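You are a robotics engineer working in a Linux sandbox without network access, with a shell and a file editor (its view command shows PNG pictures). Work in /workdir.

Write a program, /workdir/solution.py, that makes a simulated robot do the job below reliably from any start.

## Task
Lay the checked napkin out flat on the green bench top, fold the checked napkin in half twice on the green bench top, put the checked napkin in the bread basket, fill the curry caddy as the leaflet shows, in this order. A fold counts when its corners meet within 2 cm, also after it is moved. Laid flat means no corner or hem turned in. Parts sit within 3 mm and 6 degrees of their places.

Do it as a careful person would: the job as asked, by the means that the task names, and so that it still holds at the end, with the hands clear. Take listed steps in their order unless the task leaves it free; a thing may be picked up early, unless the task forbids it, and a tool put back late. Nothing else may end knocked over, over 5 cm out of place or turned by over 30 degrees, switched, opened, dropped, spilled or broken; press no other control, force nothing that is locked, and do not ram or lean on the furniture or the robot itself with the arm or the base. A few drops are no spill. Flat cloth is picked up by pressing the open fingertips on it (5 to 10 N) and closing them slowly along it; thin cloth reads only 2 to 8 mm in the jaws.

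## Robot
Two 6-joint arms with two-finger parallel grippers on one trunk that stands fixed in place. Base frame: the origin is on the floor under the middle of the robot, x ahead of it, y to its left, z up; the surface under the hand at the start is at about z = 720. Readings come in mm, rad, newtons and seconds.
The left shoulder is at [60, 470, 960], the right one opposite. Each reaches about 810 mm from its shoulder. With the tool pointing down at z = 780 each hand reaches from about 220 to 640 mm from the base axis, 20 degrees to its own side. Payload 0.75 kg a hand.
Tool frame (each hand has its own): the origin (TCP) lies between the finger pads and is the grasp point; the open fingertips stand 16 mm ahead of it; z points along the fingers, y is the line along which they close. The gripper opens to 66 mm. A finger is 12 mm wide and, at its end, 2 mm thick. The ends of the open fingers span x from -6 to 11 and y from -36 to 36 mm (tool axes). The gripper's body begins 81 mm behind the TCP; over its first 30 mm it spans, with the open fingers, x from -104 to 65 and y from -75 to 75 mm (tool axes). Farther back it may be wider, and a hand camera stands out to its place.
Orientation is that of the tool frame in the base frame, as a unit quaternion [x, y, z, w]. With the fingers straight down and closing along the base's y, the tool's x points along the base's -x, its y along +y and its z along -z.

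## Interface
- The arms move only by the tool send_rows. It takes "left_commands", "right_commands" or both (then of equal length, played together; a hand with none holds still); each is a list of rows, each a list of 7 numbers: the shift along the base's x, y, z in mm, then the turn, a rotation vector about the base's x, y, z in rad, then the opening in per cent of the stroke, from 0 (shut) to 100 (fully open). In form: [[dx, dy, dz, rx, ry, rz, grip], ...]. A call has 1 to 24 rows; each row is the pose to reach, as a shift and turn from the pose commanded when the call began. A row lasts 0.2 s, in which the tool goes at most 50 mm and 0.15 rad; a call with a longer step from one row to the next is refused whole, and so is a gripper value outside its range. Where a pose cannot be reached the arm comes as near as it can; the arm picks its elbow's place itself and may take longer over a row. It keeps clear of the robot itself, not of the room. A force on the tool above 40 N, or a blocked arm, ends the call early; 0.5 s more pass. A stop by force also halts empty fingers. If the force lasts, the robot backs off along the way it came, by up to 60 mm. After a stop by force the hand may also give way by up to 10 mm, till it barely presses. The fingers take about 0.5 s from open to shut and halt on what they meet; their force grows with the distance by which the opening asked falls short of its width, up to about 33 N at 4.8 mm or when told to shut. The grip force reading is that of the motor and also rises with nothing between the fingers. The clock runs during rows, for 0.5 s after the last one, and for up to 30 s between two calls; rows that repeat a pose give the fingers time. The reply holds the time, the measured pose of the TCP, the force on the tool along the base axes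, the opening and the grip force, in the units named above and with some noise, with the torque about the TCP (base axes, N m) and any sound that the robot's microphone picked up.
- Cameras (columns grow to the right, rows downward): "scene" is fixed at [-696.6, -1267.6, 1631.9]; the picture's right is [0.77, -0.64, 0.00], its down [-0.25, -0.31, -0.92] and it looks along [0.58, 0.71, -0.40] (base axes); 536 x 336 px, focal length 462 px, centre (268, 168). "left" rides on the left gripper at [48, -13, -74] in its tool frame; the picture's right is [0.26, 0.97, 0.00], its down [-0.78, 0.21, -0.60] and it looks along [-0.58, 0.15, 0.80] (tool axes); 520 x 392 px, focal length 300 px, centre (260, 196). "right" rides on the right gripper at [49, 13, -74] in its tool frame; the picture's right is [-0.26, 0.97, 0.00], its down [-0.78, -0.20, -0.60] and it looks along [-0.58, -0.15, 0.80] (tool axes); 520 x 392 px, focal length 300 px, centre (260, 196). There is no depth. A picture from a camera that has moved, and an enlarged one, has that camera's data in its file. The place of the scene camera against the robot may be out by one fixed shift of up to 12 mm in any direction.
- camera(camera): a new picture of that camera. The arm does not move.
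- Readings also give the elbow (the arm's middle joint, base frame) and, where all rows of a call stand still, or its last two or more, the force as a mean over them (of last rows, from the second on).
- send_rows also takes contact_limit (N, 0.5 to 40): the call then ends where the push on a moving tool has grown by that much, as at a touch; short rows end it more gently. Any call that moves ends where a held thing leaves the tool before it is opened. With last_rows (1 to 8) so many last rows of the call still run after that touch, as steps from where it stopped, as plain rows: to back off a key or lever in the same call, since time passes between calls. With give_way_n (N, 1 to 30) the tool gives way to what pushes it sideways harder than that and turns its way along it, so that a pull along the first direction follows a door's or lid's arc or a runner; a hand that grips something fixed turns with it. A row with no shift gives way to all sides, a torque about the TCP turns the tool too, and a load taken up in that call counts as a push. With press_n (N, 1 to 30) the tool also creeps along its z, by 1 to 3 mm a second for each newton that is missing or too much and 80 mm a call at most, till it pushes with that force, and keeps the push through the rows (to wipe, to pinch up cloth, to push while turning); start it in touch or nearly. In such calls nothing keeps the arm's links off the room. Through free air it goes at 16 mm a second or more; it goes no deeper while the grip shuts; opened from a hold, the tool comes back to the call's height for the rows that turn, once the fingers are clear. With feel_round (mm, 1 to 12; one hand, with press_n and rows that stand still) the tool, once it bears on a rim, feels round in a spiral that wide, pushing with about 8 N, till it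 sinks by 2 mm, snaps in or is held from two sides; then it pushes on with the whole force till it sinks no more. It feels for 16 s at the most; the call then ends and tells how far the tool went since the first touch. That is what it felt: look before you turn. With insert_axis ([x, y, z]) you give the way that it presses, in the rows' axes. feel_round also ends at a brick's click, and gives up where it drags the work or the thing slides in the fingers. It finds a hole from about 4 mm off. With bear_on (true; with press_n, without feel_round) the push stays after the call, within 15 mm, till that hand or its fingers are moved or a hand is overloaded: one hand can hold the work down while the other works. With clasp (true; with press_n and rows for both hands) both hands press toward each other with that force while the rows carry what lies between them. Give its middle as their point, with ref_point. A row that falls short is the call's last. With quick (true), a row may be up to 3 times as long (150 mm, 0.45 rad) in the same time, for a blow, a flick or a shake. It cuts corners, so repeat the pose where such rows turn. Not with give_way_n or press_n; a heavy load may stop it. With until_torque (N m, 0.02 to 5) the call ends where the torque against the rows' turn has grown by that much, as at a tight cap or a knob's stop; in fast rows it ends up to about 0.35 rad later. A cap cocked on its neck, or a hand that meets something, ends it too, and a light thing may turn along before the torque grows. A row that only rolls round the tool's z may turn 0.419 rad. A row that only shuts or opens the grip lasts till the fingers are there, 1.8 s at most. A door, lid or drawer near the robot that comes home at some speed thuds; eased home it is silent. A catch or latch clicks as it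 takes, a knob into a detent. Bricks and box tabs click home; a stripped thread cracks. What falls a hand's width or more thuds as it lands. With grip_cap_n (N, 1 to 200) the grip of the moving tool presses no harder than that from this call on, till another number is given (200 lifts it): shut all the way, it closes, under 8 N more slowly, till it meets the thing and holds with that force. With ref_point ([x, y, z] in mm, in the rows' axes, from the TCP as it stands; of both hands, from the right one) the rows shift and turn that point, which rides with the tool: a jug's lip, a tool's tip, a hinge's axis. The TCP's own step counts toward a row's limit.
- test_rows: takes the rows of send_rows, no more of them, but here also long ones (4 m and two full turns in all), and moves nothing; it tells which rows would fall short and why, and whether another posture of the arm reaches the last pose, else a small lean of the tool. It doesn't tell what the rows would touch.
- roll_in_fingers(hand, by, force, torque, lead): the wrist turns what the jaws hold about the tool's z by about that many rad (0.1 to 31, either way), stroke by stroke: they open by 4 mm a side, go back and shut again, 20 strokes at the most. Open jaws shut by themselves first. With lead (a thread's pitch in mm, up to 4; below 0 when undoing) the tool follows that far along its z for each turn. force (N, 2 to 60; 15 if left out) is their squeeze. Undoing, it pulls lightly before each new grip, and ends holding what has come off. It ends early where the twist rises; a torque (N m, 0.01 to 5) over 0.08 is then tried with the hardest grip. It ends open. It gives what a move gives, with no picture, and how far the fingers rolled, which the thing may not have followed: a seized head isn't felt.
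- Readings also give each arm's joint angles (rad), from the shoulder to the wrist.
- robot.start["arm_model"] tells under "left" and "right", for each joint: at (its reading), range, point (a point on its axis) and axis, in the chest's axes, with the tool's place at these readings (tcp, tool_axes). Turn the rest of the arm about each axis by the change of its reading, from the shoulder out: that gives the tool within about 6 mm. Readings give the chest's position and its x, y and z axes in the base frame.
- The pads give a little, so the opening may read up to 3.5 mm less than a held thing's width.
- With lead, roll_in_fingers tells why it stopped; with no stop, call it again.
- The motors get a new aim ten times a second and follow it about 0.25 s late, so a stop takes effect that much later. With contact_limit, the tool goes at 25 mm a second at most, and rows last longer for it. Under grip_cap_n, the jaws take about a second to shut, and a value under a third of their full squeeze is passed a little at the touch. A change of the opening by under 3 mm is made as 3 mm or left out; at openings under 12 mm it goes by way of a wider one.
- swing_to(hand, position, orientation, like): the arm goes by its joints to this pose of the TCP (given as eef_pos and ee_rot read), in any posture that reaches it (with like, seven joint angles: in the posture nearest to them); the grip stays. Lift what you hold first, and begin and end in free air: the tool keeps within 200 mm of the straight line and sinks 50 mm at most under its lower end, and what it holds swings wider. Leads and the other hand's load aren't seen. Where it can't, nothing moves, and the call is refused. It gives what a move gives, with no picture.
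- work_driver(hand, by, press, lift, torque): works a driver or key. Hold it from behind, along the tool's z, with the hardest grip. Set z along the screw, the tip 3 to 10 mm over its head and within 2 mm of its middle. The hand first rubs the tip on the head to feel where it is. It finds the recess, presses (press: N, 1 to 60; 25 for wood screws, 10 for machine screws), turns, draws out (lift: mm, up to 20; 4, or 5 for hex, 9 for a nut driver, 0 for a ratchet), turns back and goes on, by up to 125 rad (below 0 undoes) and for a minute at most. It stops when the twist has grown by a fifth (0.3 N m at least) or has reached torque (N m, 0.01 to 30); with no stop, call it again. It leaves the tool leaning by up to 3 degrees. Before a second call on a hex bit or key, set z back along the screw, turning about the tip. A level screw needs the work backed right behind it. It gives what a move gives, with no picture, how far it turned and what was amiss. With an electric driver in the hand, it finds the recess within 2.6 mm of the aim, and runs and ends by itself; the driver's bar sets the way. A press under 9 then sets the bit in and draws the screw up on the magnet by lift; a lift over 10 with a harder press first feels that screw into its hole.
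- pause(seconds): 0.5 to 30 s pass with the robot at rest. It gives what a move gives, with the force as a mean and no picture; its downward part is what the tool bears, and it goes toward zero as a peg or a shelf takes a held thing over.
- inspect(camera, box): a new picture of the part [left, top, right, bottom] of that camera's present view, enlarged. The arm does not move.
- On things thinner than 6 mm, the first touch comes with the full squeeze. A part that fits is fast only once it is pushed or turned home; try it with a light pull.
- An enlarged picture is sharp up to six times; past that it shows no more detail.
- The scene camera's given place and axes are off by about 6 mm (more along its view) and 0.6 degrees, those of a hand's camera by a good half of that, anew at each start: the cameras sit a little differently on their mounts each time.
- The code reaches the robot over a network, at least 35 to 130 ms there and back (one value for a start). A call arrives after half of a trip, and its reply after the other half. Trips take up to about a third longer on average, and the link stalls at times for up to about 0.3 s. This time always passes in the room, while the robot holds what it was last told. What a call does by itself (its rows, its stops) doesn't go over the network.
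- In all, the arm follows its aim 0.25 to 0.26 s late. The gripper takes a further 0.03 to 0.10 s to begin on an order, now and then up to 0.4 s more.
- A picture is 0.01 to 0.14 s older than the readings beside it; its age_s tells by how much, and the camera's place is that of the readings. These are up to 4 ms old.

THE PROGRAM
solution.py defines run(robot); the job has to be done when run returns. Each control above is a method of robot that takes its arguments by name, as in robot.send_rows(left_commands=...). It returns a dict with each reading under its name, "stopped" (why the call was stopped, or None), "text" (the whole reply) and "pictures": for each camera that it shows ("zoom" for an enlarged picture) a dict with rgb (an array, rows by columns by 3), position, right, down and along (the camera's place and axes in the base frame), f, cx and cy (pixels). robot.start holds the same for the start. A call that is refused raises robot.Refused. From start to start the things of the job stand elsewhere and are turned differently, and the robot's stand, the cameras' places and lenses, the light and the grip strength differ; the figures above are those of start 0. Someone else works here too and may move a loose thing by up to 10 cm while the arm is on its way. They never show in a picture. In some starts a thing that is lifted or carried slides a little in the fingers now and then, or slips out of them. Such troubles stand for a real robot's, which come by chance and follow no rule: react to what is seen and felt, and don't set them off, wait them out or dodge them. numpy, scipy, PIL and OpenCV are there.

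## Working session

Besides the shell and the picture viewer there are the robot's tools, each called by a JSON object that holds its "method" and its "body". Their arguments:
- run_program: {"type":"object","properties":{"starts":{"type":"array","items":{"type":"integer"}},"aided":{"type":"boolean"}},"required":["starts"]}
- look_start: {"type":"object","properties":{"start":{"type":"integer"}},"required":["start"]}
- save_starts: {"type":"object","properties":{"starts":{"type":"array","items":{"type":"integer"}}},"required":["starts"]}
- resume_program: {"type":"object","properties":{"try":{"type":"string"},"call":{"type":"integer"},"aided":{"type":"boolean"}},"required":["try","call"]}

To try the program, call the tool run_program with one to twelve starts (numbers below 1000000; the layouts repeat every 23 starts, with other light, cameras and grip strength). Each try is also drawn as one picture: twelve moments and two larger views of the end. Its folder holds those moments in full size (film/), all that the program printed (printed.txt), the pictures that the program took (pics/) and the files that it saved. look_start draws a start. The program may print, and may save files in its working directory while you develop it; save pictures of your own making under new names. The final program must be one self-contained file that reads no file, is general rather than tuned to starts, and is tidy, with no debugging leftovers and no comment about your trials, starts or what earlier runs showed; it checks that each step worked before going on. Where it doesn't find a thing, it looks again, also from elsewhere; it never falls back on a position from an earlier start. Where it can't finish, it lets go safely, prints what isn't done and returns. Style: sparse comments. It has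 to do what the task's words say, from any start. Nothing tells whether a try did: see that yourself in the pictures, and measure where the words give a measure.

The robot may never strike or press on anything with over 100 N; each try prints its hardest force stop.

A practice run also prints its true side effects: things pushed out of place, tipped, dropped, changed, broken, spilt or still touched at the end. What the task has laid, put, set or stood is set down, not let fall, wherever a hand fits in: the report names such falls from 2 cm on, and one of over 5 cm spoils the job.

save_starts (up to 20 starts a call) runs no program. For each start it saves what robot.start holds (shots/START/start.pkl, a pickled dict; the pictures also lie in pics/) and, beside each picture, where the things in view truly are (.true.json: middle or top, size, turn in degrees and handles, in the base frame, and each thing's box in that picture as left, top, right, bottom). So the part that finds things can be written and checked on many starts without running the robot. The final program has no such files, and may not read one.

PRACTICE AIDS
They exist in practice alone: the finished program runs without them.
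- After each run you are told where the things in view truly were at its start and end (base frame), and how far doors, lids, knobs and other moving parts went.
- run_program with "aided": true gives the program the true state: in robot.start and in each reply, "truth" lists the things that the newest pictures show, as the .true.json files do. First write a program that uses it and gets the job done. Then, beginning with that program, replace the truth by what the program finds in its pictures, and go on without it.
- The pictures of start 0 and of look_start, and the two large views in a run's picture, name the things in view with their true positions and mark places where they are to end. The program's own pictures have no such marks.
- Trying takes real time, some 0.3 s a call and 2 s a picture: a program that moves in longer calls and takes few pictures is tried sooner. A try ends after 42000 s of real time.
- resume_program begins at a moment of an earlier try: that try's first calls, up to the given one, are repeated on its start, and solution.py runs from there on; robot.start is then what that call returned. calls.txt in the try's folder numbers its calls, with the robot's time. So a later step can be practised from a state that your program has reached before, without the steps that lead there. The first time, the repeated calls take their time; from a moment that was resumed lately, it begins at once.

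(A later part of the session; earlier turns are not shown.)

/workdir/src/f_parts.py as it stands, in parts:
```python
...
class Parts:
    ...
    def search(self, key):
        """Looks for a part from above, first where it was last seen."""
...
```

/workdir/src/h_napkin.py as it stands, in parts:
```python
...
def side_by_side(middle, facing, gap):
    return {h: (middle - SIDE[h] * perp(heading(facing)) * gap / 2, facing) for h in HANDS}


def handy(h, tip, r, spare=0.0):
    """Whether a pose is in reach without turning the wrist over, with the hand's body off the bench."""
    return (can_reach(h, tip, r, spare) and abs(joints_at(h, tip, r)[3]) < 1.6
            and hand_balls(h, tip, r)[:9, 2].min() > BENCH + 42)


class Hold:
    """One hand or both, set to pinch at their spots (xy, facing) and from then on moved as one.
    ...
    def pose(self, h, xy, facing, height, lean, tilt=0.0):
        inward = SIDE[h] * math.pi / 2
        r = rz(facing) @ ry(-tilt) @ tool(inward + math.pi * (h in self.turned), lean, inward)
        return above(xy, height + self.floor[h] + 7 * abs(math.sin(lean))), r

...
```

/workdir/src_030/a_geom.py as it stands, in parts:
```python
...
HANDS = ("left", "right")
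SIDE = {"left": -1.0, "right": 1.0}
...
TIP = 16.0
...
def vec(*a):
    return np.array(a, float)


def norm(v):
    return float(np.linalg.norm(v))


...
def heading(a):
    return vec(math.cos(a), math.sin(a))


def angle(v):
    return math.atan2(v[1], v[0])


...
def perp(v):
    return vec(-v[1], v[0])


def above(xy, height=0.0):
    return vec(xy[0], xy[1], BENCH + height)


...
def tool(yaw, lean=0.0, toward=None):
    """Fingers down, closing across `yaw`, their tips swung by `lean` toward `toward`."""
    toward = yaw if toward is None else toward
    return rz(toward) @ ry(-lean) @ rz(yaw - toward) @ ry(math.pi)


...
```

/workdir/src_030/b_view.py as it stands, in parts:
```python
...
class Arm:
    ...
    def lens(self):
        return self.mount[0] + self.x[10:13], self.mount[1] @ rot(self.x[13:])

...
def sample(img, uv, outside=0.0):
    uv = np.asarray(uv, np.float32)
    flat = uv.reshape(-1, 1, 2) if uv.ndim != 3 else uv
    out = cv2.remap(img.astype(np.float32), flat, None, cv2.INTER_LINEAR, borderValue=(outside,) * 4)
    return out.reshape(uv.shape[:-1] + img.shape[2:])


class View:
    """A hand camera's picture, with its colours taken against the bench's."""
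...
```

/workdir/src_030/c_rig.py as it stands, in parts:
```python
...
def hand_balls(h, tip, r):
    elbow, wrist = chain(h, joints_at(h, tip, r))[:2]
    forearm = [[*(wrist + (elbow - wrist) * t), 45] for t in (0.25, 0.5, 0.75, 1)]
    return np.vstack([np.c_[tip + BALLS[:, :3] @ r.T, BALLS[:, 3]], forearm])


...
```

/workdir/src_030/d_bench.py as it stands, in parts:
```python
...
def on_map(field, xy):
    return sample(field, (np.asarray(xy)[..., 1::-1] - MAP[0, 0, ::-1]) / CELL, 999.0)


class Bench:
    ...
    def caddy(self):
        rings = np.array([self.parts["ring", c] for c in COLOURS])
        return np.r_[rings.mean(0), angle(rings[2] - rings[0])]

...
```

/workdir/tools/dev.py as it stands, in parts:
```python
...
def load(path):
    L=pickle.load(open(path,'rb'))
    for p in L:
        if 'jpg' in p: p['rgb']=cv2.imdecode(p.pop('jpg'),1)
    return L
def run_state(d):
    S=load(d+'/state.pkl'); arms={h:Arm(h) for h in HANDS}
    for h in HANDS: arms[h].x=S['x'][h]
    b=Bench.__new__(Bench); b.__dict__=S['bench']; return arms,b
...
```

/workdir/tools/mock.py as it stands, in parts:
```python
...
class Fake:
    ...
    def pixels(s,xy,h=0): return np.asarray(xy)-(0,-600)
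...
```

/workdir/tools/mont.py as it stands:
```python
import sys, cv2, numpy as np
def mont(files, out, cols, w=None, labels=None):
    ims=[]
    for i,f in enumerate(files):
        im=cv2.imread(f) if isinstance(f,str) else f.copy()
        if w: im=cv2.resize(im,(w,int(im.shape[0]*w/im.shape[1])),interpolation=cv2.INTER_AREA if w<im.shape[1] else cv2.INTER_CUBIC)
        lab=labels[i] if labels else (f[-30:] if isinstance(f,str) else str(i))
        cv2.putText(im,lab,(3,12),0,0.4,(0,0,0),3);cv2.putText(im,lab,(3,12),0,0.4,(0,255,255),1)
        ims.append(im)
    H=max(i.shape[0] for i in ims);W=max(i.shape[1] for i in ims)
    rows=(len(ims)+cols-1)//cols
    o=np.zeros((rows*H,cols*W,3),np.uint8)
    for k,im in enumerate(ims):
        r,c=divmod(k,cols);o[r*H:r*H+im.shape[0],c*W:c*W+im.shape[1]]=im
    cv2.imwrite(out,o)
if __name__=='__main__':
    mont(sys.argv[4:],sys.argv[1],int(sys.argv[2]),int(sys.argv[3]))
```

View /workdir/view/a.png

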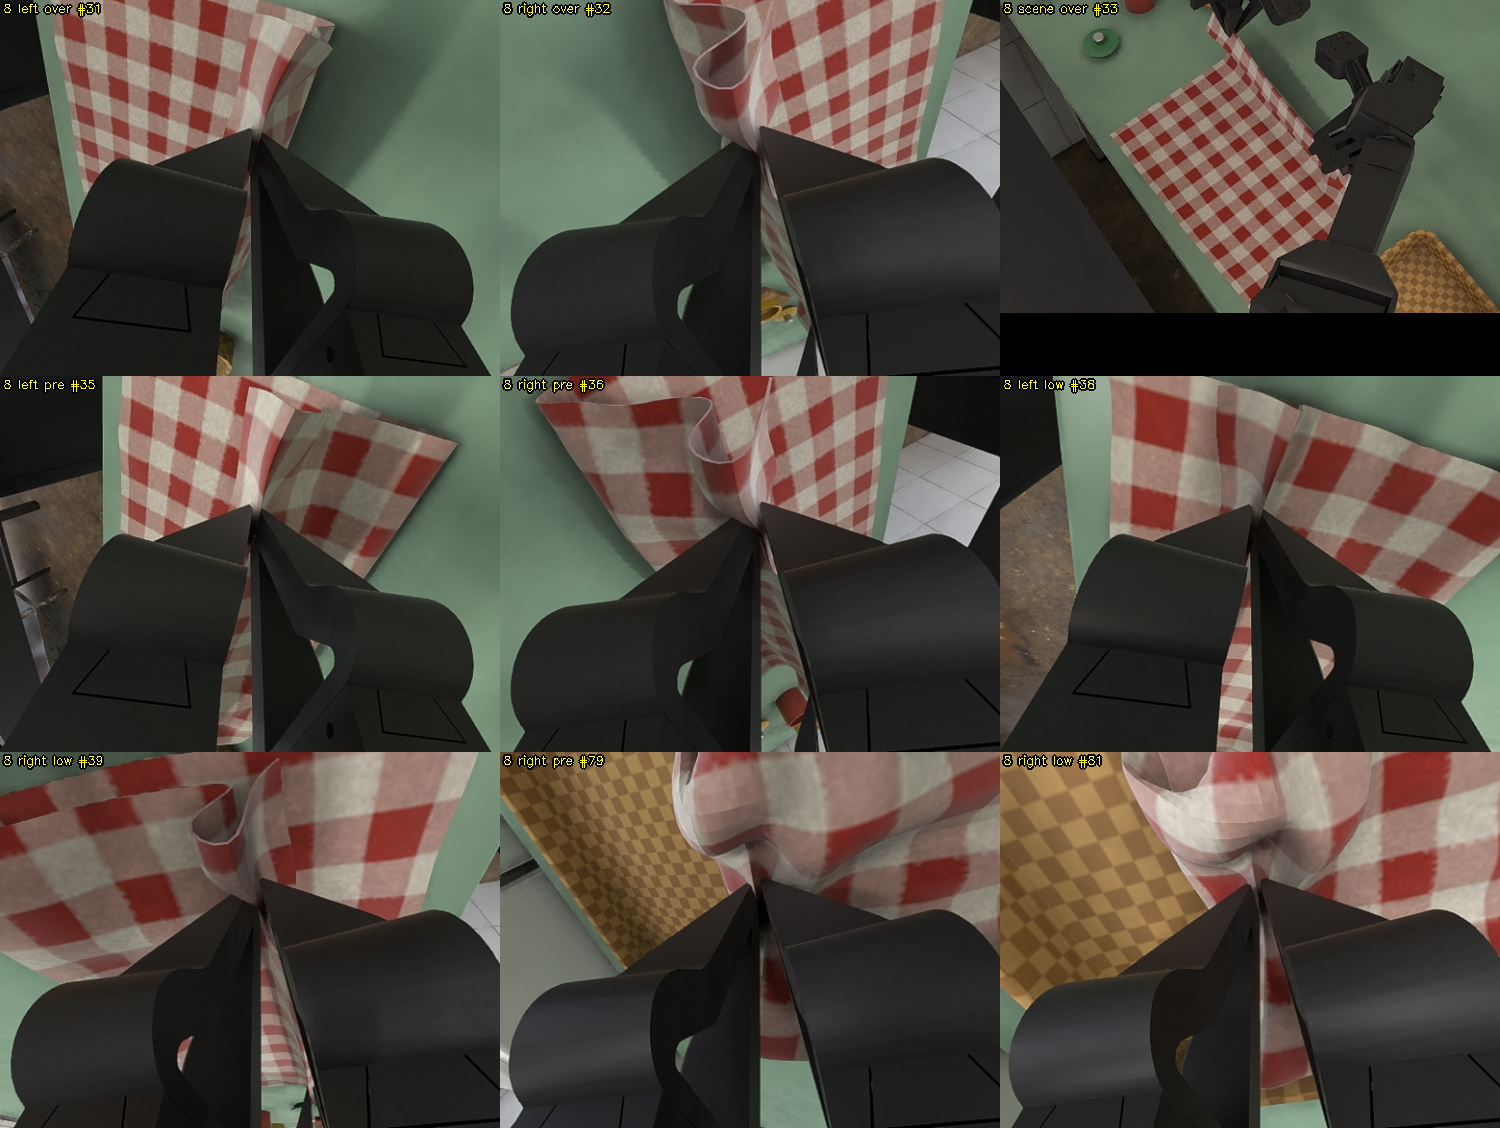

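```bash
cd /workdir && sed -n '/def stretch/,/def approach/p;/def lay_edge/,/^# ---/p;/def spread/,/def unfold/p;/def fold/,/def stow/p' src_030/h_napkin.py; cat tools/chain.py | head -60; ls runs | sed 's/_start.*//' | uniq -c | tail -8
```

```text
    def stretch(self, stop, most):
        """Draws the hands apart till the cloth between them is taut."""
        self.gap += 8
        self.carry(stop)
        if self.span() > self.gap - 6 and self.gap < most:
            self.gap = most
            self.carry(stop, step=5, contact_limit=5)
        self.gap = self.span() - 4

    def approach(self, cloth=None):
    def lay_edge(self, end, facing, way, floor=0.0, draw=15.0, tilt=0.45, back=8.0):
        """Sets down the edge that the hands draw along `way`, and opens them on it, which lays the ridge out.

        They go back a little as they sink, so that the rim below the jaws is not turned under."""
        rig, ahead = self.rig, way * heading(facing)
        self.carry(*[(end + ahead * d, floor + z, facing, way * tilt * share) for d, z, share in
                     ((-26, 34, 1), (-22, 25, 1), (-22 - back / 2, 15, 1), (-22 - back, 6, 1), (-12, 5, 0.5), (0, 4, 0))], step=14)
        rig.press(self.hands, 6)
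        steps = [(w / 2 + draw * t, w) for w, t in ((14, 0), (26, 0.1), (38, 0.2), (48, 0.4), (48, 0.7), (48, 1))]
        rig.send({h: [[*(ahead * d), 0, 0, 0, 0, w * 100 / STROKE] for d, w in steps] for h in self.hands}, press_n=6, **DOWN)
        rig.lift(self.hands, 95)

    def lay_fold(self, end, facing):
        """Lays down the halves that hang from the jaws, drawing their fold toward the robot, and lets go."""
        rig, ahead = self.rig, heading(facing)
        self.carry((end + ahead * 152, 162, facing, 0.1), step=26)
        self.carry(*[(end + ahead * d, z, facing, tilt) for d, z, tilt in
                     ((146, 146, 0.15), (115, 120, 0.2), (70, 78, 0.3), (22, 32, 0.35), (0, 12, 0.4))], step=20)
        rig.set_grip({h: 22 for h in self.hands})
        away = self.poses(end - ahead * 12, 38, facing, 0.3), self.poses(end, 105, facing)
        rig.move({h: [p[h] for p in away] for h in self.hands}, step=22)


# ---------------------------------------------------------------- the napkin's part of the job
    def spread(self, hold, way):
        """Lifts the napkin by a hem, lets it hang taut and lays it down ahead (way 1) or toward the robot."""
        hold.pinch()
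        hang = vec(350, self.work[1])
        hold.carry(*[(hold.middle + (hang - hold.middle) * t, z, hold.facing * (1 - t))
                     for t, z in ((0.12, 85), (0.35, 150), (0.7, 240), (0.9, 300), (1, 330))], step=36)
        hold.stretch((hang, 330), 330)
        ahead = vec(way, 0)
        end = vec(max(self.work[0], 412) if way > 0 else self.work[0], self.work[1]) + ahead * 88
        hold.leans = hold.leans_for(side_by_side(end + ahead * 42 if way > 0 else hang, 0.0, hold.gap)) or hold.leans
        first = end - ahead * (min(265.0, end[0] - 222) if way > 0 else 265.0)
        hold.carry((first, 305), step=32)
        hold.carry((first + ahead * 14, 268), (first + ahead * 60, 222, 0, 0.1 * way), (end - ahead * 75, 70, 0, 0.35 * way), step=26)
        hold.lay_edge(end, 0.0, way)
        self.laid_toward = way

    def unfold(self, cloth, turn):
    def fold(self, hold, place):
        """Lifts a pinched middle line, so that the halves hang together, and lays them down turned."""
        end, turn = place[:2] - 58 * heading(place[2]), place[2]
        hold.carry((hold.middle, 110, hold.facing), (hold.middle, 175, hold.facing), step=24)
        hold.carry(*[(hold.middle + (end + 152 * heading(turn) - hold.middle) * t, 175, hold.facing + (turn - hold.facing) * t)
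                     for t in (0.25, 0.5, 0.75)], step=24, turn=0.09)
        hold.lay_fold(end, turn)

    def first_fold(self, cloth):
        hold = Hold(self.rig, side_by_side(cloth.corners().mean(0), wrap(cloth.turn(), math.pi / 2), 240))
        hold.pinch(cloth)
        self.fold(hold, HALF_PLACE)

    def second_fold(self, cloth):
        facing = wrap(cloth.turn(), math.pi)
        hold = Hold(self.rig, side_by_side(cloth.corners().mean(0), facing, NARROW), ["left"])
        hold.pinch(cloth, press=14, rows=6)
        self.fold(hold, QUARTER_PLACE)

    def stow(self, cloth):
# 2D chain: x = outward (trailing) direction. rows: (B,R,2) incl. start pose
import numpy as np
def sim(rows,L,n,lag,c=1.45,mu=.3,T=None,dt=.0005,record=False):
    B,R,_=rows.shape; l=(L/n)[None]; T=T or (R-1)*.2+.55
    X=np.repeat(rows[None,:,0,0],n+1,0).astype(float); Z=rows[None,:,0,1]-l*np.arange(n+1)[:,None]; U=np.zeros_like(X); W=np.zeros_like(X)
    f1=rows[:,0].astype(float).copy(); f2=f1.copy(); first=np.full(B,np.nan); first2=first.copy(); worst=np.full(B,9.); tt=first.copy(); rec=[]; far=np.full(B,-1e9)
    w=np.ones((n+1,1)); w[0]=0; w[-1]=2
    for k in range(int(T/dt)):
        t=k*dt/.2; i=min(int(t),R-2); s=min(t-i,1); cmd=rows[:,i]*(1-s)+rows[:,i+1]*s
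        f1+=(cmd-f1)*(dt/lag)[:,None]; f2+=(f1-f2)*(dt/lag)[:,None]
        U*=1-c*dt; W=W*(1-c*dt)-9810*dt; x=X+U*dt; z=Z+W*dt; x[0]=f2[:,0]; z[0]=f2[:,1]
        for o in (0,1):
            a,b=slice(o,n,2),slice(o+1,n+1,2); dx=x[b]-x[a]; dz=z[b]-z[a]; d=np.sqrt(dx*dx+dz*dz); e=(d-l)/d/(w[a]+w[b]); dx*=e; dz*=e
            x[a]+=dx*w[a]; z[a]+=dz*w[a]; x[b]-=dx*w[b]; z[b]-=dz*w[b]
        pen=np.maximum(-z,0); z+=pen; x-=np.clip(x-X,-mu*pen,mu*pen)
        U=(x-X)/dt; W=(z-Z)/dt; X,Z=x,z
        if k%4==0:
            ang=np.arctan2(X[-1]-X[-2],Z[-2]-Z[-1]); hit=np.isnan(first)&(Z.min(0)<.01); first[hit]=ang[hit]; first2[hit]=np.arctan2(X[-1]-X[-4],Z[-4]-Z[-1])[hit]; tt[hit]=k*dt; far=np.maximum(far,X.max(0)); dx=X[-1]-X[0]; worst=np.where(np.isnan(first),worst,np.minimum(worst,(dx+Z[0]-L)-.22*np.minimum(dx,Z[0])))
        if record and k%int(.05/dt)==0: rec.append((X.copy(),Z.copy()))
    back=np.maximum(X[:-1]-X[1:],0).sum(0)
    return dict(first=first,first3=first2,t=tt,tip=X[-1],hand=f2,back=back,worst=worst,far=far,rec=rec,slack=L-(np.hypot(X[-1]-X[0],Z[0])))
def draw(r,j,path,x0=150):
    import cv2
    im=np.full((400,700,3),255,np.uint8); cv2.line(im,(0,380),(700,380),(0,128,0))
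    for k,(X,Z) in enumerate(r['rec']):
        col=tuple(int(v) for v in cv2.applyColorMap(np.uint8([[k*255//len(r['rec'])]]),cv2.COLORMAP_JET)[0,0])
        cv2.polylines(im,[np.c_[X[:,j]-x0,380-Z[:,j]].astype(np.int32)],False,col,1,cv2.LINE_AA)
    return im
      1 025
      1 026
      1 027
      1 028
     12 029
      1 030
     12 031
      1 032
```

```bash
cd /workdir && cat tools/ov.py; grep -h "NAP hang \|NAP flung\|NAP look\|way" runs/031_start6/log.txt | cut -c1-170 | head -40
```

```text
# ov.py RUN 'starts' [first look index] : rectified overhead looks, one row per start (up = +x, left = +y)
import sys,re; sys.path.insert(0,'/workdir/tools')
from dev import *
W=int(os.environ.get('W',190)); R=215
def rectified(views,c,W,R=R):
    g=np.dstack(np.meshgrid(np.linspace(c[0]+R,c[0]-R,2*W),np.linspace(c[1]+R,c[1]-R,2*W),indexing='ij')); out=np.zeros((2*W,2*W,3),np.uint8)
    for v,p in views[::-1]:
        uv=v.pixels(g,2); ok=(uv[...,0]>0)&(uv[...,0]<519)&(uv[...,1]>0)&(uv[...,1]<391); out[ok]=sample(bgr(p),uv)[ok]
    return cv2.resize(out,(W,W),interpolation=cv2.INTER_AREA)
def pairs(d):
    arms,b=run_state(d); L=load(d+'/log.pkl'); out=[]; last=-9
    for p,q in zip(L,L[1:]):
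        if p['cam']=='left' and p['tag'].endswith('look') and p['f']<310 and q['f']>310 and q['cam']=='left':
            if q['n']-last>4:
                w=View(arms['left'],p); z=View(arms['left'],q,w.tint); T=[t for t in q['truth'] or [] if 'own_corners' in t]
                out.append(([(z,q),(w,p)],T[0] if T else None,q['n']))
            last=q['n']
    return out
if __name__=='__main__':
  rows=[]
  for s in sys.argv[2].split(','):
    d=glob.glob(f'/workdir/runs/{sys.argv[1]}_*start{s}')[0]; log=open(d+'/log.txt').read().split('\n'); ims=[]
    ev=[(int(re.search(r'#\d+-(\d+)',l)[1]),l.split()[0]+('+' if l.split('->')[0].strip().endswith(' 1.00)') else '-' if '-1.00)' in l else '')) for l in log if re.match(r' \w+ #',l) and not l.startswith(' look')]
    for views,T,n in pairs(d):
        if T is None or T['lies_open']<float(os.environ.get('MIN',.0)): continue
        c=vec(410,20) if not os.environ.get('CEN') else np.array(T['centre'][:2]); im=rectified(views,c,W,int(os.environ.get('R',R))); r=int(os.environ.get('R',R))
        for k in T['own_corners']: cv2.circle(im,(int((c[1]+r-k[1])/2/r*W),int((c[0]+r-k[0])/2/r*W)),2,(255,0,0),-1)
        e=[x for m,x in ev if m<n]
        cv2.putText(im,f"{s} #{n} {T['lies_open']} {e[-1][:9] if e else ''}",(2,11),0,.4,(0,255,255),1); ims.append(im)
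    rows.append(ims)
  n=int(os.environ.get('N',max(map(len,rows))))
  rows=[r[i:i+n] for r in rows for i in range(0,len(r),n)]
  cv2.imwrite('/workdir/view/a.png',np.vstack([np.hstack(r+[np.zeros((W,W,3),np.uint8)]*(n-len(r))) for r in rows]))
NAP look #23 [[345, 138, 11], [345, 9, 1], [443, -32, 1], [492, 137, 31]] 0.28 top 67.0 sides [129, 106, 178, 148] diag 196 197
NAP look #54 [[345, 138, 11], [345, 9, 1], [443, -32, 1], [492, 137, 31]] 0.28 top 67.0 sides [129, 106, 178, 148] diag 196 197
NAP hang #67 [[282, -1, 174], [313, -150, 279], [331, 36, 174], [299, 216, 337]] 0.15 top 370.0 sides [184, 214, 244, 271] diag 61 370
NAP flung #72 [[499, -8, 1], [377, -153, 13], [538, 52, 10], [377, 218, 77]] 0.31 top 91.0 sides [189, 260, 240, 267] diag 72 376
     VARIANT {'v': 0} way -1.0
NAP look #85 [[407, -22, 1], [266, -158, 1], [461, 22, 11], [218, 216, 10]] 0.49 top 32.0 sides [195, 265, 310, 304] diag 70 377
NAP hang #98 [[451, -99, 84], [454, -129, 299], [440, 143, 320], [419, 127, 63]] 0.11 top 361.0 sides [217, 273, 258, 229] diag 338 349
NAP flung #103 [[190, -182, 1], [438, -122, 25], [424, 137, 58], [166, 141, -11]] 0.66 top 85.0 sides [256, 261, 267, 324] diag 399 380
     VARIANT {'v': 0} way 1.0
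NAP look #117 [[306, -199, 1], [495, -119, 1], [569, 148, 2], [242, 121, 1]] 0.82 top 30.0 sides [205, 277, 328, 326] diag 435 348
NAP hang #130 [[318, -125, 70], [325, 179, 77], [309, 201, 331], [315, -132, 320]] 0.1 top 360.0 sides [304, 255, 333, 250] diag 417 394
NAP flung #135 [[616, -135, 1], [612, 174, 1], [378, 199, 54], [379, -132, 51]] 0.73 top 82.0 sides [309, 241, 331, 242] diag 413 387
     VARIANT {'v': 0} way -1.0
NAP look #145 [[539, -152, 1], [542, 161, 1], [227, 187, 6], [236, -122, 1]] 0.89 top 23.0 sides [313, 316, 309, 304] diag 460 416
NAP hang #158 [[453, -145, 326], [436, 186, 332], [423, 216, 87], [423, -113, 53]] 0.1 top 351.0 sides [331, 247, 330, 276] diag 433 409
NAP flung #163 [[427, -137, 58], [410, 186, 68], [171, 204, -24], [167, -125, -38]] 0.72 top 84.0 sides [323, 256, 329, 277] diag 434 408
     VARIANT {'v': 0} way 1.0
NAP look #173 [[571, -142, 1], [564, 192, 1], [237, 194, 10], [234, -140, 1]] 1.0 top 10.0 sides [334, 327, 334, 337] diag 473 468
NAP flung #193 [[575, 11, 1], [375, 271, 1], [282, 80, 6], [567, 15, 1]] 0.47 top 83.0 sides [328, 212, 292, 8] diag 301 320
NAP flung #194 [[575, 11, 1], [375, 271, 1], [282, 80, 6], [567, 14, 1]] 0.47 top 83.0 sides [328, 212, 292, 8] diag 301 320
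NAP look #205 [[569, 0, 1], [355, 252, 1], [273, 35, 7], [533, -13, 1]] 0.54 top 31.0 sides [330, 232, 264, 38] diag 298 319
NAP flung #224 [[475, 224, 1], [469, 173, 1], [447, -41, 1], [533, -40, 1]] 0.26 top 82.0 sides [51, 215, 86, 270] diag 266 222
NAP flung #225 [[475, 224, 1], [469, 173, 1], [447, -41, 1], [533, -40, 1]] 0.26 top 82.0 sides [51, 215, 86, 270] diag 266 222
NAP look #232 [[445, 214, 1], [433, 161, 1], [416, -50, 1], [494, -46, 2]] 0.32 top 45.0 sides [54, 211, 78, 264] diag 265 215
```

```bash
cd /workdir && python3 - <<'E'
import pickle,re
for s in (6,8,3):
    T=pickle.load(open(f'runs/031_start{s}/times.pkl','rb'))
    out=[]
    for i,t in enumerate(T):
        if t[1]=='pause': out.append((t[0],round(t[3],2),round(T[i+1][3],2),round(T[i+2][3],2)))
    print(s,out)
    print([ (t[2][-12:],round(t[3],2)) for t in T[60:90] if t[1]=='send_rows'])
E
cat tools/optfling.py
```

```text
6 [(69, 2.1, 2.1, 0.0), (100, 2.1, 1.9, 0.0), (132, 2.1, 2.1, 0.0), (160, 2.1, 1.9, 0.0), (190, 2.1, 1.7, 0.0), (221, 2.2, 1.5, 0.0)]
[('spread.pinch', 1.9), ('spread', 3.8), ('read.stretch', 1.0), ('read.stretch', 4.0), ('spread', 1.4), ('spread', 2.1), ('spread', 2.9), ('spread.press', 2.1), ('spread', 1.9), ('spread', 1.4), ('look', 2.5), ('look', 1.7), ('look', 2.0), ('spread.pinch', 3.1), ('spread.pinch', 2.0), ('spread.pinch', 1.2), ('spread.pinch', 1.3), ('pinch.press', 1.8)]
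8 [(85, 2.1, 1.9, 0.0), (113, 2.1, 2.0, 0.0)]
[('e_aside.pick', 1.4), ('e_aside.park', 2.3), ('ark.set_down', 1.1), ('ark.set_down', 0.9), ('ark.set_down', 1.4), ('ark.set_down', 1.3), ('ark.set_down', 1.2), ('ke_room.look', 2.5), ('spread.pinch', 3.4), ('spread.pinch', 2.0), ('spread.pinch', 1.3), ('spread.pinch', 1.3), ('pinch.press', 1.9), ('spread.pinch', 7.1), ('spread.pinch', 2.0), ('spread', 3.8), ('read.stretch', 1.0), ('read.stretch', 3.2), ('spread', 1.6), ('spread', 1.9), ('spread', 3.0)]
3 [(85, 2.1, 2.0, 0.0), (115, 2.2, 2.2, 0.0), (147, 2.1, 2.0, 0.0), (175, 2.0, 1.9, 0.0), (205, 2.1, 1.4, 0.0), (233, 2.0, 1.6, 0.0)]
[('e_aside.pick', 1.0), ('e_aside.pick', 1.4), ('e_aside.park', 2.4), ('ark.set_down', 1.0), ('ark.set_down', 0.8), ('ark.set_down', 1.4), ('ark.set_down', 1.1), ('ark.set_down', 1.2), ('ke_room.look', 2.8), ('spread.pinch', 3.2), ('spread.pinch', 1.3), ('spread.pinch', 1.2), ('spread.pinch', 1.7), ('pinch.press', 1.8), ('spread.pinch', 7.4), ('spread.pinch', 1.8), ('spread', 3.1), ('read.stretch', 0.8), ('spread', 1.1), ('spread', 2.0), ('spread', 2.8)]
import sys,time,itertools; sys.path.insert(0,'/workdir/tools')
from chain import *
import cv2
np.set_printoptions(precision=2,suppress=True,linewidth=200)
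def evaluate(C,Ls,n,record=False):
    V=np.array(list(itertools.product(Ls,(.06,.08,.105)))); B=len(C)
    r=sim(np.repeat(C,len(V),0),np.tile(V[:,0],B),n,np.tile(V[:,1],B),record=record)
    g=lambda k:np.nan_to_num(r[k],nan=-1).reshape(B,-1)
    f,f3=g('first'),g('first3')
    s=np.minimum(np.minimum(f,f3),1.0)-np.maximum(f-1.7,0)-g('back')/15+np.minimum(g('worst'),0)/25
    return s.min(1)+.3*s.mean(1),r
def optimise(init,Ls,n,xmax,zmax,vmax,gens=14,B=70):
    rng=np.random.default_rng(1); m=np.array(init,float); sd=np.full(m.shape,22.); sd[-1]=0
    for g in range(gens):
        C=m+sd*rng.normal(size=(B,*m.shape)); C[0]=m; C[...,0]=np.clip(C[...,0],init[-1][0]-130,xmax); C[...,1]=np.minimum(C[...,1],zmax)
        s,r=evaluate(C,Ls,n); step=np.linalg.norm(np.diff(C,axis=1),axis=2)
        s-=np.maximum(step-vmax,0).sum(1)/30+np.maximum(Ls[-1]+25-C[:,0,1],0)/10+(np.diff(C[:,-4:,0],axis=1).clip(0)).sum(1)/30
        top=C[np.argsort(-s)[:10]]; m=top.mean(0); sd=.6*sd+.4*top.std(0)*1.15
    m=m.round(); s,r=evaluate(m[None],Ls,n,True); print(m.astype(int).tolist(),s); [print(k,r[k]) for k in ('first','first3','worst','far')]
    return np.hstack([draw(r,j,None,250)[:,:470] for j in (1,7)])
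if __name__=='__main__':
    a=optimise([(330,338),(433,335),(560,340),(555,305),(505,200),(455,110),(422,62)],(238,268,292),13,565,350,140,24)
    b=optimise([(440,195),(370,195),(470,200),(485,175),(430,100),(395,60),(370,42)],(125,145,160),7,485,215,120,24,120)
    c=optimise([(350,200),(470,204),(485,170),(430,95),(395,60),(370,42)],(125,145,160),7,485,215,135,24,120)
    cv2.imwrite('/workdir/view/a.png',np.hstack([a,b[:,470:],c[:,470:]]))
```

```bash
cd /workdir && python3 - <<'E'
import glob,re,ast,numpy as np,pickle
for d in sorted(glob.glob('runs/028_*')+glob.glob('runs/029_*')+glob.glob('runs/031_*')):
    L=open(d+'/log.txt').read().split('\n'); last=None; pend=None; ups=''
    for l in L:
        if l.startswith('    up '): ups=' '.join(re.findall(r'o[\d.]+',l))
        m=re.match(r' (first_fold|second_fold|stow) ',l)
        if m: pend=m[1]+' '+ups
        if l.startswith(('NAP look','NAP end')):
            C=np.array(ast.literal_eval(re.search(r'\[\[.*\]\]',l)[0]),float)
            if pend:
                D=sorted(int(np.linalg.norm(C[i]-C[j])) for i in range(4) for j in range(i))
                print(d[5:],pend,D,C[:,:2].astype(int).tolist()); pend=None
E
python3 - <<'E'
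import sys; sys.path.insert(0,'/workdir/tools')
from dev import *
for d in sorted(glob.glob('/workdir/runs/029_*')+glob.glob('/workdir/runs/031_*'),key=lambda d:int(d.split('start')[1])):
    a,b=run_state(d); y=b.work[1]
    xs=np.arange(500,800,4.); lf=min((x for x in xs if (on_map(b.to_leaflet,np.c_[np.full(9,x),np.linspace(y-165,y+165,9)])<0).any()),default=0)
    print(d[-7:],'front',b.front,'work',b.work,'caddy',b.caddy(),'basket',b.basket,'leaflet x',lf)
E
```

```text
028_start8 stow o7.8 o4.3 [47, 48, 55, 61, 73, 103] [[456, -39], [431, -89], [403, -128], [388, -68]]
029_start13 first_fold o1.8 o1.7 [20, 77, 290, 311, 329, 349] [[316, 218], [551, -13], [561, -31], [392, 230]]
029_start13 second_fold o2.6 o10.2 [17, 30, 32, 53, 70, 74] [[468, 175], [443, 192], [455, 205], [394, 170]]
029_start13 stow o3.4 o2.5 [16, 16, 22, 23, 25, 39] [[448, -26], [427, -37], [426, -21], [411, -21]]
029_start18 first_fold o2.0 o1.6 [27, 33, 299, 311, 328, 341] [[561, -22], [531, -8], [345, 242], [372, 246]]
029_start18 second_fold o2.5 o2.5 [19, 43, 51, 61, 69, 70] [[459, 202], [458, 159], [407, 169], [392, 181]]
029_start20 first_fold o1.7 o8.4 [2, 15, 329, 332, 337, 340] [[375, 238], [390, 238], [556, -50], [554, -48]]
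029_start20 second_fold o2.6 o2.0 [4, 25, 27, 28, 35, 37] [[436, 185], [435, 189], [459, 202], [471, 179]]
029_start22 first_fold o1.6 o1.6 [26, 33, 314, 322, 329, 340] [[355, 241], [529, -31], [562, -29], [381, 246]]
029_start22 second_fold o9.9 o2.3 [32, 58, 139, 154, 157, 161] [[390, 39], [442, 13], [478, 170], [446, 167]]
029_start22 stow o2.8 o2.1 [22, 53, 209, 213, 220, 224] [[486, -222], [487, -212], [421, -9], [377, -35]]
031_start1 first_fold o2.0 o1.8 [23, 25, 309, 329, 330, 350] [[358, 240], [379, 230], [563, -44], [562, -19]]
031_start1 second_fold o8.8 o2.2 [14, 18, 118, 122, 129, 134] [[466, 182], [421, 55], [435, 56], [449, 174]]
031_start13 first_fold o9.8 o1.6 [10, 55, 300, 310, 324, 334] [[375, 249], [350, 199], [555, -21], [561, -29]]
031_start2 first_fold o1.8 o1.8 [19, 64, 314, 323, 331, 342] [[382, 232], [524, -58], [571, -19], [378, 251]]
031_start2 second_fold o10.8 o2.1 [40, 81, 87, 121, 159, 199] [[452, 83], [498, 9], [454, 204], [460, 164]]
031_start3 first_fold o1.5 o1.5 [11, 18, 307, 312, 322, 327] [[563, -25], [384, 243], [373, 242], [545, -19]]
031_start3 second_fold o2.7 o3.4 [7, 12, 12, 17, 18, 29] [[459, 195], [459, 183], [465, 179], [468, 167]]
031_start3 stow o4.2 o4.6 [16, 28, 44, 44, 65, 78] [[414, -23], [458, -72], [428, -31], [447, -52]]
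031_start4 first_fold o1.8 o3.5 [67, 80, 81, 106, 144, 164] [[467, 206], [323, 204], [379, 153], [325, 123]]
031_start4 second_fold o2.4 o4.9 [36, 98, 101, 117, 131, 145] [[407, 194], [401, 161], [353, 75], [452, 56]]
031_start5 first_fold o1.7 o1.7 [29, 41, 294, 299, 331, 333] [[553, -13], [375, 222], [337, 238], [532, -33]]
031_start5 second_fold o10.4 o2.2 [36, 71, 188, 196, 222, 224] [[472, 209], [455, 177], [433, -10], [504, -13]]
031_start6 first_fold o1.9 o1.5 [38, 232, 264, 298, 319, 330] [[569, 0], [355, 252], [273, 35], [533, -13]]
031_start6 second_fold o1.9 o1.9 [54, 78, 211, 215, 264, 265] [[445, 214], [433, 161], [416, -50], [494, -46]]
031_start7 first_fold o1.6 o1.6 [7, 24, 307, 314, 327, 333] [[537, -43], [539, -19], [377, 250], [379, 244]]
031_start7 second_fold o2.4 o2.5 [6, 7, 13, 21, 22, 26] [[466, 187], [451, 173], [458, 198], [461, 192]]
031_start7 stow o2.7 o4.0 [13, 26, 31, 32, 37, 47] [[440, -32], [415, -53], [458, -39], [428, -25]]
_start0 front 160.0 work [395. -45.] caddy [384.6  421.34  -1.63] basket [ 424.12 -370.94    1.56] leaflet x 0
_start1 front 248.0 work [420.  20.] caddy [530.97 382.53  -1.43] basket [ 425.03 -309.07    0.01] leaflet x 648.0
_start2 front 200.0 work [395.  20.] caddy [513.07 511.95  -0.02] basket [ 489.4  -312.79    1.53] leaflet x 0
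_start3 front 200.0 work [395.  20.] caddy [516.1  396.02   2.77] basket [ 372.61 -126.35    1.83] leaflet x 676.0
_start4 front 248.0 work [420.  20.] caddy [542.1  391.47   1.96] basket [ 377.23 -123.51    1.8 ] leaflet x 0
_start5 front 164.0 work [395.  20.] caddy [393.36 373.29  -1.59] basket [ 415.55 -307.51    1.56] leaflet x 600.0
_start6 front 200.0 work [395.  20.] caddy [494.52 434.48   1.77] basket [ 441.14 -310.07    1.58] leaflet x 632.0
_start7 front 200.0 work [395. -55.] caddy [574.14 264.91   1.36] basket [ 371.15 -130.48    0.24] leaflet x 0
_start8 front 252.0 work [425.  20.] caddy [574.75 322.17   0.4 ] basket [ 391.06 -307.09   -0.02] leaflet x 728.0
_start9 front 256.0 work [425.  20.] caddy [490.26 382.06  -1.57] basket [ 533.69 -324.27   -0.04] leaflet x 748.0
start10 front 244.0 work [415.  10.] caddy [499.61 329.72  -1.6 ] basket [ 516.5  -317.19    0.01] leaflet x 628.0
start11 front 188.0 work [395.   0.] caddy [551.94 322.33   1.05] basket [ 439.36 -332.63    0.02] leaflet x 0
start12 front 196.0 work [395.  20.] caddy [523.07 403.93  -1.36] basket [ 382.91 -310.88    0.02] leaflet x 644.0
start13 front 248.0 work [420.  20.] caddy [584.01 461.27   0.47] basket [ 372.06 -130.52    0.22] leaflet x 720.0
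start13 front 252.0 work [425.  20.] caddy [584.65 461.26   0.48] basket [ 513.54 -306.69    1.53] leaflet x 724.0
start14 front 196.0 work [395.  20.] caddy [506.81 415.13  -0.78] basket [ 429.57 -309.11   -0.01] leaflet x 692.0
start15 front 252.0 work [425.  20.] caddy [576.64 435.57   2.05] basket [ 396.28 -312.47    1.55] leaflet x 688.0
start16 front 252.0 work [425.  20.] caddy [555.19 448.38   1.21] basket [ 387.17 -307.51   -0.01] leaflet x 672.0
start17 front 244.0 work [415.  20.] caddy [490.04 394.58   1.83] basket [ 422.18 -308.94    1.55] leaflet x 648.0
start18 front 248.0 work [420.  20.] caddy [579.82 485.72   2.36] basket [ 417.66 -313.31    0.02] leaflet x 0
start19 front 244.0 work [415.  20.] caddy [559.45 335.19  -2.5 ] basket [ 465.99 -310.62    1.46] leaflet x 724.0
start20 front 192.0 work [395.  20.] caddy [532.89 438.76   0.89] basket [ 449.39 -312.26    1.55] leaflet x 672.0
start21 front 244.0 work [415.  20.] caddy [475.03 463.83  -1.57] basket [ 399.94 -311.48    0.02] leaflet x 652.0
start22 front 244.0 work [415.  15.] caddy [605.14 335.46   1.11] basket [ 372.09 -128.45    0.24] leaflet x 724.0
```

```bash
cd /workdir && cat > /tmp/vis.py <<'E'
import sys; sys.path.insert(0,'/workdir/tools')
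from dev import *
d='/workdir/runs/032_start8'; arms,b=run_state(d); L=load(d+'/log.pkl')
V={p['cam']:View(arms[p['cam']],p) for p in L if p['tag']=='over' and p['cam']!='scene'}
hem=vec(275,20)
out=[]
for dd,z in ((213,100),(190,120),(235,80),(170,98)):
 for tilt in (0,-.25,-.5,-.7):
  for toe in (0,.2,.35,.5,.7):
    res=[]
    for h in HANDS:
        hold=Hold(None,{h:(hem+vec(dd,-SIDE[h]*135),0)})
        tip,r=hold.pose(h,hem+vec(dd,-SIDE[h]*135),SIDE[h]*toe,z,0,tilt)
        v=V[h]; sh,tu=arms[h].lens(); v.p=tip-TIP*r[:,2]+r@sh; v.r=r@tu
        g=np.dstack(np.meshgrid(np.arange(-25,70,3.),np.arange(-165,26,3.))).reshape(-1,2)
        xy=hem+np.c_[g[:,0],-SIDE[h]*(165+g[:,1])]
        ok=sample(v.free,v.pixels(xy))>.99
        c=g[:,1]>-80
        res+= [round(ok[c].mean(),2),round(ok[~c].mean(),2),handy(h,tip,r,.03)]
    if min(res[0],res[3])>.8: print(dd,z,tilt,toe,res)
E
python3 /tmp/vis.py
```

```text
213 100 -0.5 0.2 [np.float64(0.89), np.float64(0.56), False, np.float64(0.87), np.float64(0.59), False]
213 100 -0.5 0.35 [np.float64(1.0), np.float64(0.18), False, np.float64(1.0), np.float64(0.21), False]
213 100 -0.5 0.5 [np.float64(0.87), np.float64(0.0), False, np.float64(0.88), np.float64(0.0), False]
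213 100 -0.7 0.2 [np.float64(0.97), np.float64(0.52), False, np.float64(0.95), np.float64(0.44), False]
213 100 -0.7 0.35 [np.float64(0.99), np.float64(0.14), False, np.float64(0.98), np.float64(0.08), False]
190 120 -0.25 0.35 [np.float64(0.92), np.float64(0.28), np.True_, np.float64(1.0), np.float64(0.24), np.True_]
190 120 -0.25 0.5 [np.float64(0.92), np.float64(0.01), np.True_, np.float64(0.95), np.float64(0.01), False]
190 120 -0.5 0.2 [np.float64(0.92), np.float64(0.52), False, np.float64(0.89), np.float64(0.48), False]
190 120 -0.5 0.35 [np.float64(1.0), np.float64(0.19), False, np.float64(1.0), np.float64(0.13), False]
190 120 -0.5 0.5 [np.float64(0.9), np.float64(0.0), False, np.float64(0.84), np.float64(0.01), False]
190 120 -0.7 0.2 [np.float64(1.0), np.float64(0.36), False, np.float64(0.98), np.float64(0.3), False]
190 120 -0.7 0.35 [np.float64(0.96), np.float64(0.06), False, np.float64(0.95), np.float64(0.06), False]
235 80 -0.5 0.35 [np.float64(0.94), np.float64(0.27), False, np.float64(1.0), np.float64(0.17), False]
235 80 -0.5 0.5 [np.float64(0.85), np.float64(0.01), False, np.float64(0.83), np.float64(0.0), False]
235 80 -0.7 0.2 [np.float64(0.94), np.float64(0.57), False, np.float64(0.92), np.float64(0.61), False]
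235 80 -0.7 0.35 [np.float64(1.0), np.float64(0.16), False, np.float64(1.0), np.float64(0.17), False]
235 80 -0.7 0.5 [np.float64(0.82), np.float64(0.0), False, np.float64(0.81), np.float64(0.0), False]
170 98 -0.25 0.35 [np.float64(0.91), np.float64(0.15), np.True_, np.float64(1.0), np.float64(0.09), np.True_]
170 98 -0.25 0.5 [np.float64(0.84), np.float64(0.0), np.True_, np.float64(0.86), np.float64(0.0), np.True_]
170 98 -0.5 0.2 [np.float64(0.91), np.float64(0.36), np.True_, np.float64(0.89), np.float64(0.34), False]
170 98 -0.5 0.35 [np.float64(0.99), np.float64(0.09), False, np.float64(0.97), np.float64(0.06), False]
170 98 -0.7 0.2 [np.float64(0.98), np.float64(0.25), False, np.float64(0.96), np.float64(0.19), False]
170 98 -0.7 0.35 [np.float64(0.92), np.float64(0.03), False, np.float64(0.91), np.float64(0.06), False]
```

```bash
cd /workdir && cat > /tmp/iron.py <<'E'
import sys; sys.path.insert(0,'/workdir/tools')
from dev import *
cfg=[]
for c,f in (((345,20),-.12),((345,20),.1),((365,20),0),((350,-55),-.08),((350,-55),.1),((385,55),.45),((385,30),.5),((370,0),.25)):
    for u in (55,8):
        c=vec(*c); cfg.append((c+heading(f)*(147-82.5),c+heading(f)*(u-82.5)))
for far in HANDS:
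    near=[h for h in HANDS if h!=far][0]; opts={}
    for h,k in ((far,0),(near,1)):
        opts[h]=[]
        for lean in (.2,.3,.4):
            for toward in (SIDE[h]*(math.pi/2)+np.arange(-1.2,1.3,.3)):
                for yaw in np.arange(-3.1,3.1,.3):
                    r=tool(yaw,lean,toward)
                    if all(handy(h,above(p[k],z),r,.05) for p in cfg[::3] for z in (0,70)) and all(handy(h,above(p[k],0),r,.05) for p in cfg):
                        opts[h].append((lean,round(toward,2),round(yaw,2),np.array([hand_balls(h,above(p[k]),r) for p in cfg])))
    print(far,{h:len(o) for h,o in opts.items()})
    res=[]
    for a in opts['left']:
        B=np.array([o[3] for o in opts['right']]); A=a[3]
        d=(np.linalg.norm(A[None,:,:,None,:3]-B[:,:,None,:,:3],axis=-1)-A[None,:,:,None,3]-B[:,:,None,:,3]).min((1,2,3))
        res+=[(round(x,1),a[:3],o[:3]) for x,o in zip(d,opts['right'])]
    for m in (.2,.3,.4):
        print(m,*[(float(r[0]),*map(float,r[1]),*map(float,r[2])) for r in sorted([r for r in res if max(r[1][0],r[2][0])<=m],reverse=True)[:5]],sep='\n  ')
E
time python3 /tmp/iron.py
```

```text
left {'left': 145, 'right': 139}
0.2
0.3
  (-29.9, 0.3, -1.27, 0.5, 0.2, 0.97, -1.3)
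  (-35.1, 0.3, -1.27, 0.8, 0.3, 1.57, -1.0)
  (-35.6, 0.3, -1.27, 0.5, 0.3, 1.57, -1.0)
  (-36.0, 0.3, -1.27, 0.8, 0.3, 1.87, -1.0)
  (-36.2, 0.3, -1.27, 0.5, 0.2, 1.27, -1.3)
0.4
  (-19.9, 0.4, -1.57, 0.5, 0.2, 0.97, -1.3)
  (-22.2, 0.4, -1.57, 0.5, 0.2, 1.27, -1.0)
  (-23.0, 0.4, -1.57, 0.8, 0.4, 1.87, -1.9)
  (-23.9, 0.4, -1.57, 0.5, 0.3, 1.57, -1.0)
  (-24.4, 0.4, -1.57, 0.5, 0.3, 1.57, -0.7)
right {'right': 0, 'left': 162}Traceback (most recent call last):
  File "/tmp/iron.py", line 21, in <module>
    d=(np.linalg.norm(A[None,:,:,None,:3]-B[:,:,None,:,:3],axis=-1)-A[None,:,:,None,3]-B[:,:,None,:,3]).min((1,2,3))
                                          ~^^^^^^^^^^^^^^^
IndexError: too many indices for array: array is 1-dimensional, but 4 were indexed

real	0m11.890s
user	0m10.639s
sys	0m1.384s
```

```bash
cd /workdir && cat > /tmp/iron.py <<'E'
import sys; sys.path.insert(0,'/workdir/tools')
from dev import *
for va,vd in ((80,0),(100,0),(70,-20)):
 for turned in ([],['left'],['right'],HANDS):
  out=[]
  for c,f in (((340,20),-.12),((345,20),.1),((365,20),0),((350,-55),-.08),((350,-55),.1),((385,55),.45),((385,30),.5)):
    c=vec(*c); P=lambda u,v:c+heading(f)*(u-82.5)+perp(heading(f))*v
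    fa=angle(-perp(P(145,va)-P(55,vd)))
    H=Hold(None,{'left':(P(145,va),fa),'right':(P(55,vd),fa)},turned)
    if not H.leans: out.append(None); continue
    ok=handy('right',*H.pose('right',P(8,vd),fa,0,H.leans['right']))
    out.append((round(float(H.leans['left']),2),round(float(H.leans['right']),2),bool(ok)))
  print(va,vd,turned,out)
print('second fold')
for c in ((385,55),(385,30),(385,0),(400,30),(370,30),(370,-20),(400,60),(360,20)):
  out=[]
  for f in (.1,.2,.3,.4,.5,.6):
    H=Hold(None,side_by_side(vec(*c),f-math.pi/2,100),['left'])
    out.append(H.leans and tuple(round(float(v),2) for v in H.leans.values()))
  print(c,out)
E
time python3 /tmp/iron.py
```

```text
80 0 [] [(0.45, 0.4, False), (0.45, 0.4, False), (0.45, 0.4, False), None, (0.55, 0.3, False), (0.4, 0.45, True), (0.45, 0.4, True)]
80 0 ['left'] [(0.3, 0.3, False), (0.3, 0.3, False), (0.3, 0.3, True), (0.25, 0.35, False), (0.3, 0.3, False), (0.3, 0.3, True), (0.3, 0.3, True)]
80 0 ['right'] [(0.4, 0.2, False), (0.3, 0.3, False), (0.3, 0.3, False), (0.25, 0.35, False), None, None, (0.3, 0.3, True)]
80 0 ('left', 'right') [(0.15, 0.15, False), (0.15, 0.15, False), (0.15, 0.15, False), (0.15, 0.15, False), None, None, (-0.0, 0.3, True)]
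100 0 [] [(0.4, 0.35, False), (0.4, 0.35, False), (0.4, 0.35, True), (0.4, 0.35, False), (0.45, 0.3, False), (0.35, 0.4, True), (0.4, 0.35, True)]
100 0 ['left'] [(0.25, 0.25, False), (0.25, 0.25, False), (0.25, 0.25, True), (0.25, 0.25, False), (0.25, 0.25, False), (0.25, 0.25, True), (0.25, 0.25, True)]
100 0 ['right'] [(0.25, 0.25, False), None, (0.2, 0.3, False), (0.25, 0.25, False), None, (0.25, 0.25, True), (0.25, 0.25, True)]
100 0 ('left', 'right') [(0.1, 0.1, False), None, (-0.0, 0.3, False), (0.05, 0.15, False), None, (-0.0, 0.25, True), (0.1, 0.1, True)]
70 -20 [] [(0.4, 0.4, False), (0.4, 0.4, False), (0.4, 0.4, False), None, (0.5, 0.3, False), (0.4, 0.4, True), (0.4, 0.4, True)]
70 -20 ['left'] [(0.3, 0.25, False), (0.3, 0.25, False), (0.3, 0.25, True), None, (0.3, 0.25, False), (0.3, 0.25, True), (0.3, 0.25, True)]
70 -20 ['right'] [(0.35, 0.2, False), (0.2, 0.35, False), (0.25, 0.3, False), None, None, (0.25, 0.3, True), (0.3, 0.25, True)]
70 -20 ('left', 'right') [(0.15, 0.1, False), (-0.0, 0.35, False), (0.1, 0.15, False), None, None, (-0.0, 0.3, True), (0.15, 0.1, True)]
second fold
(385, 55) [None, (0.2, 0.5), (0.3, 0.45), (0.4, 0.35), (0.4, 0.35), (0.4, 0.35)]
(385, 30) [None, None, (0.15, 0.55), (0.25, 0.5), (0.35, 0.4), (0.4, 0.35)]
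(385, 0) [None, None, None, None, None, None]
(400, 30) [None, None, None, None, (0.2, 0.5), (0.35, 0.4)]
(370, 30) [None, None, None, (0.35, 0.4), (0.4, 0.35), (0.4, 0.35)]
(370, -20) [None, None, None, None, None, None]
(400, 60) [None, (0.15, 0.55), (0.25, 0.5), (0.3, 0.45), (0.4, 0.35), (0.4, 0.35)]
(360, 20) [None, None, None, (0.35, 0.4), (0.4, 0.35), (0.4, 0.35)]
real	0m2.032s
user	0m2.092s
sys	0m0.078s
```

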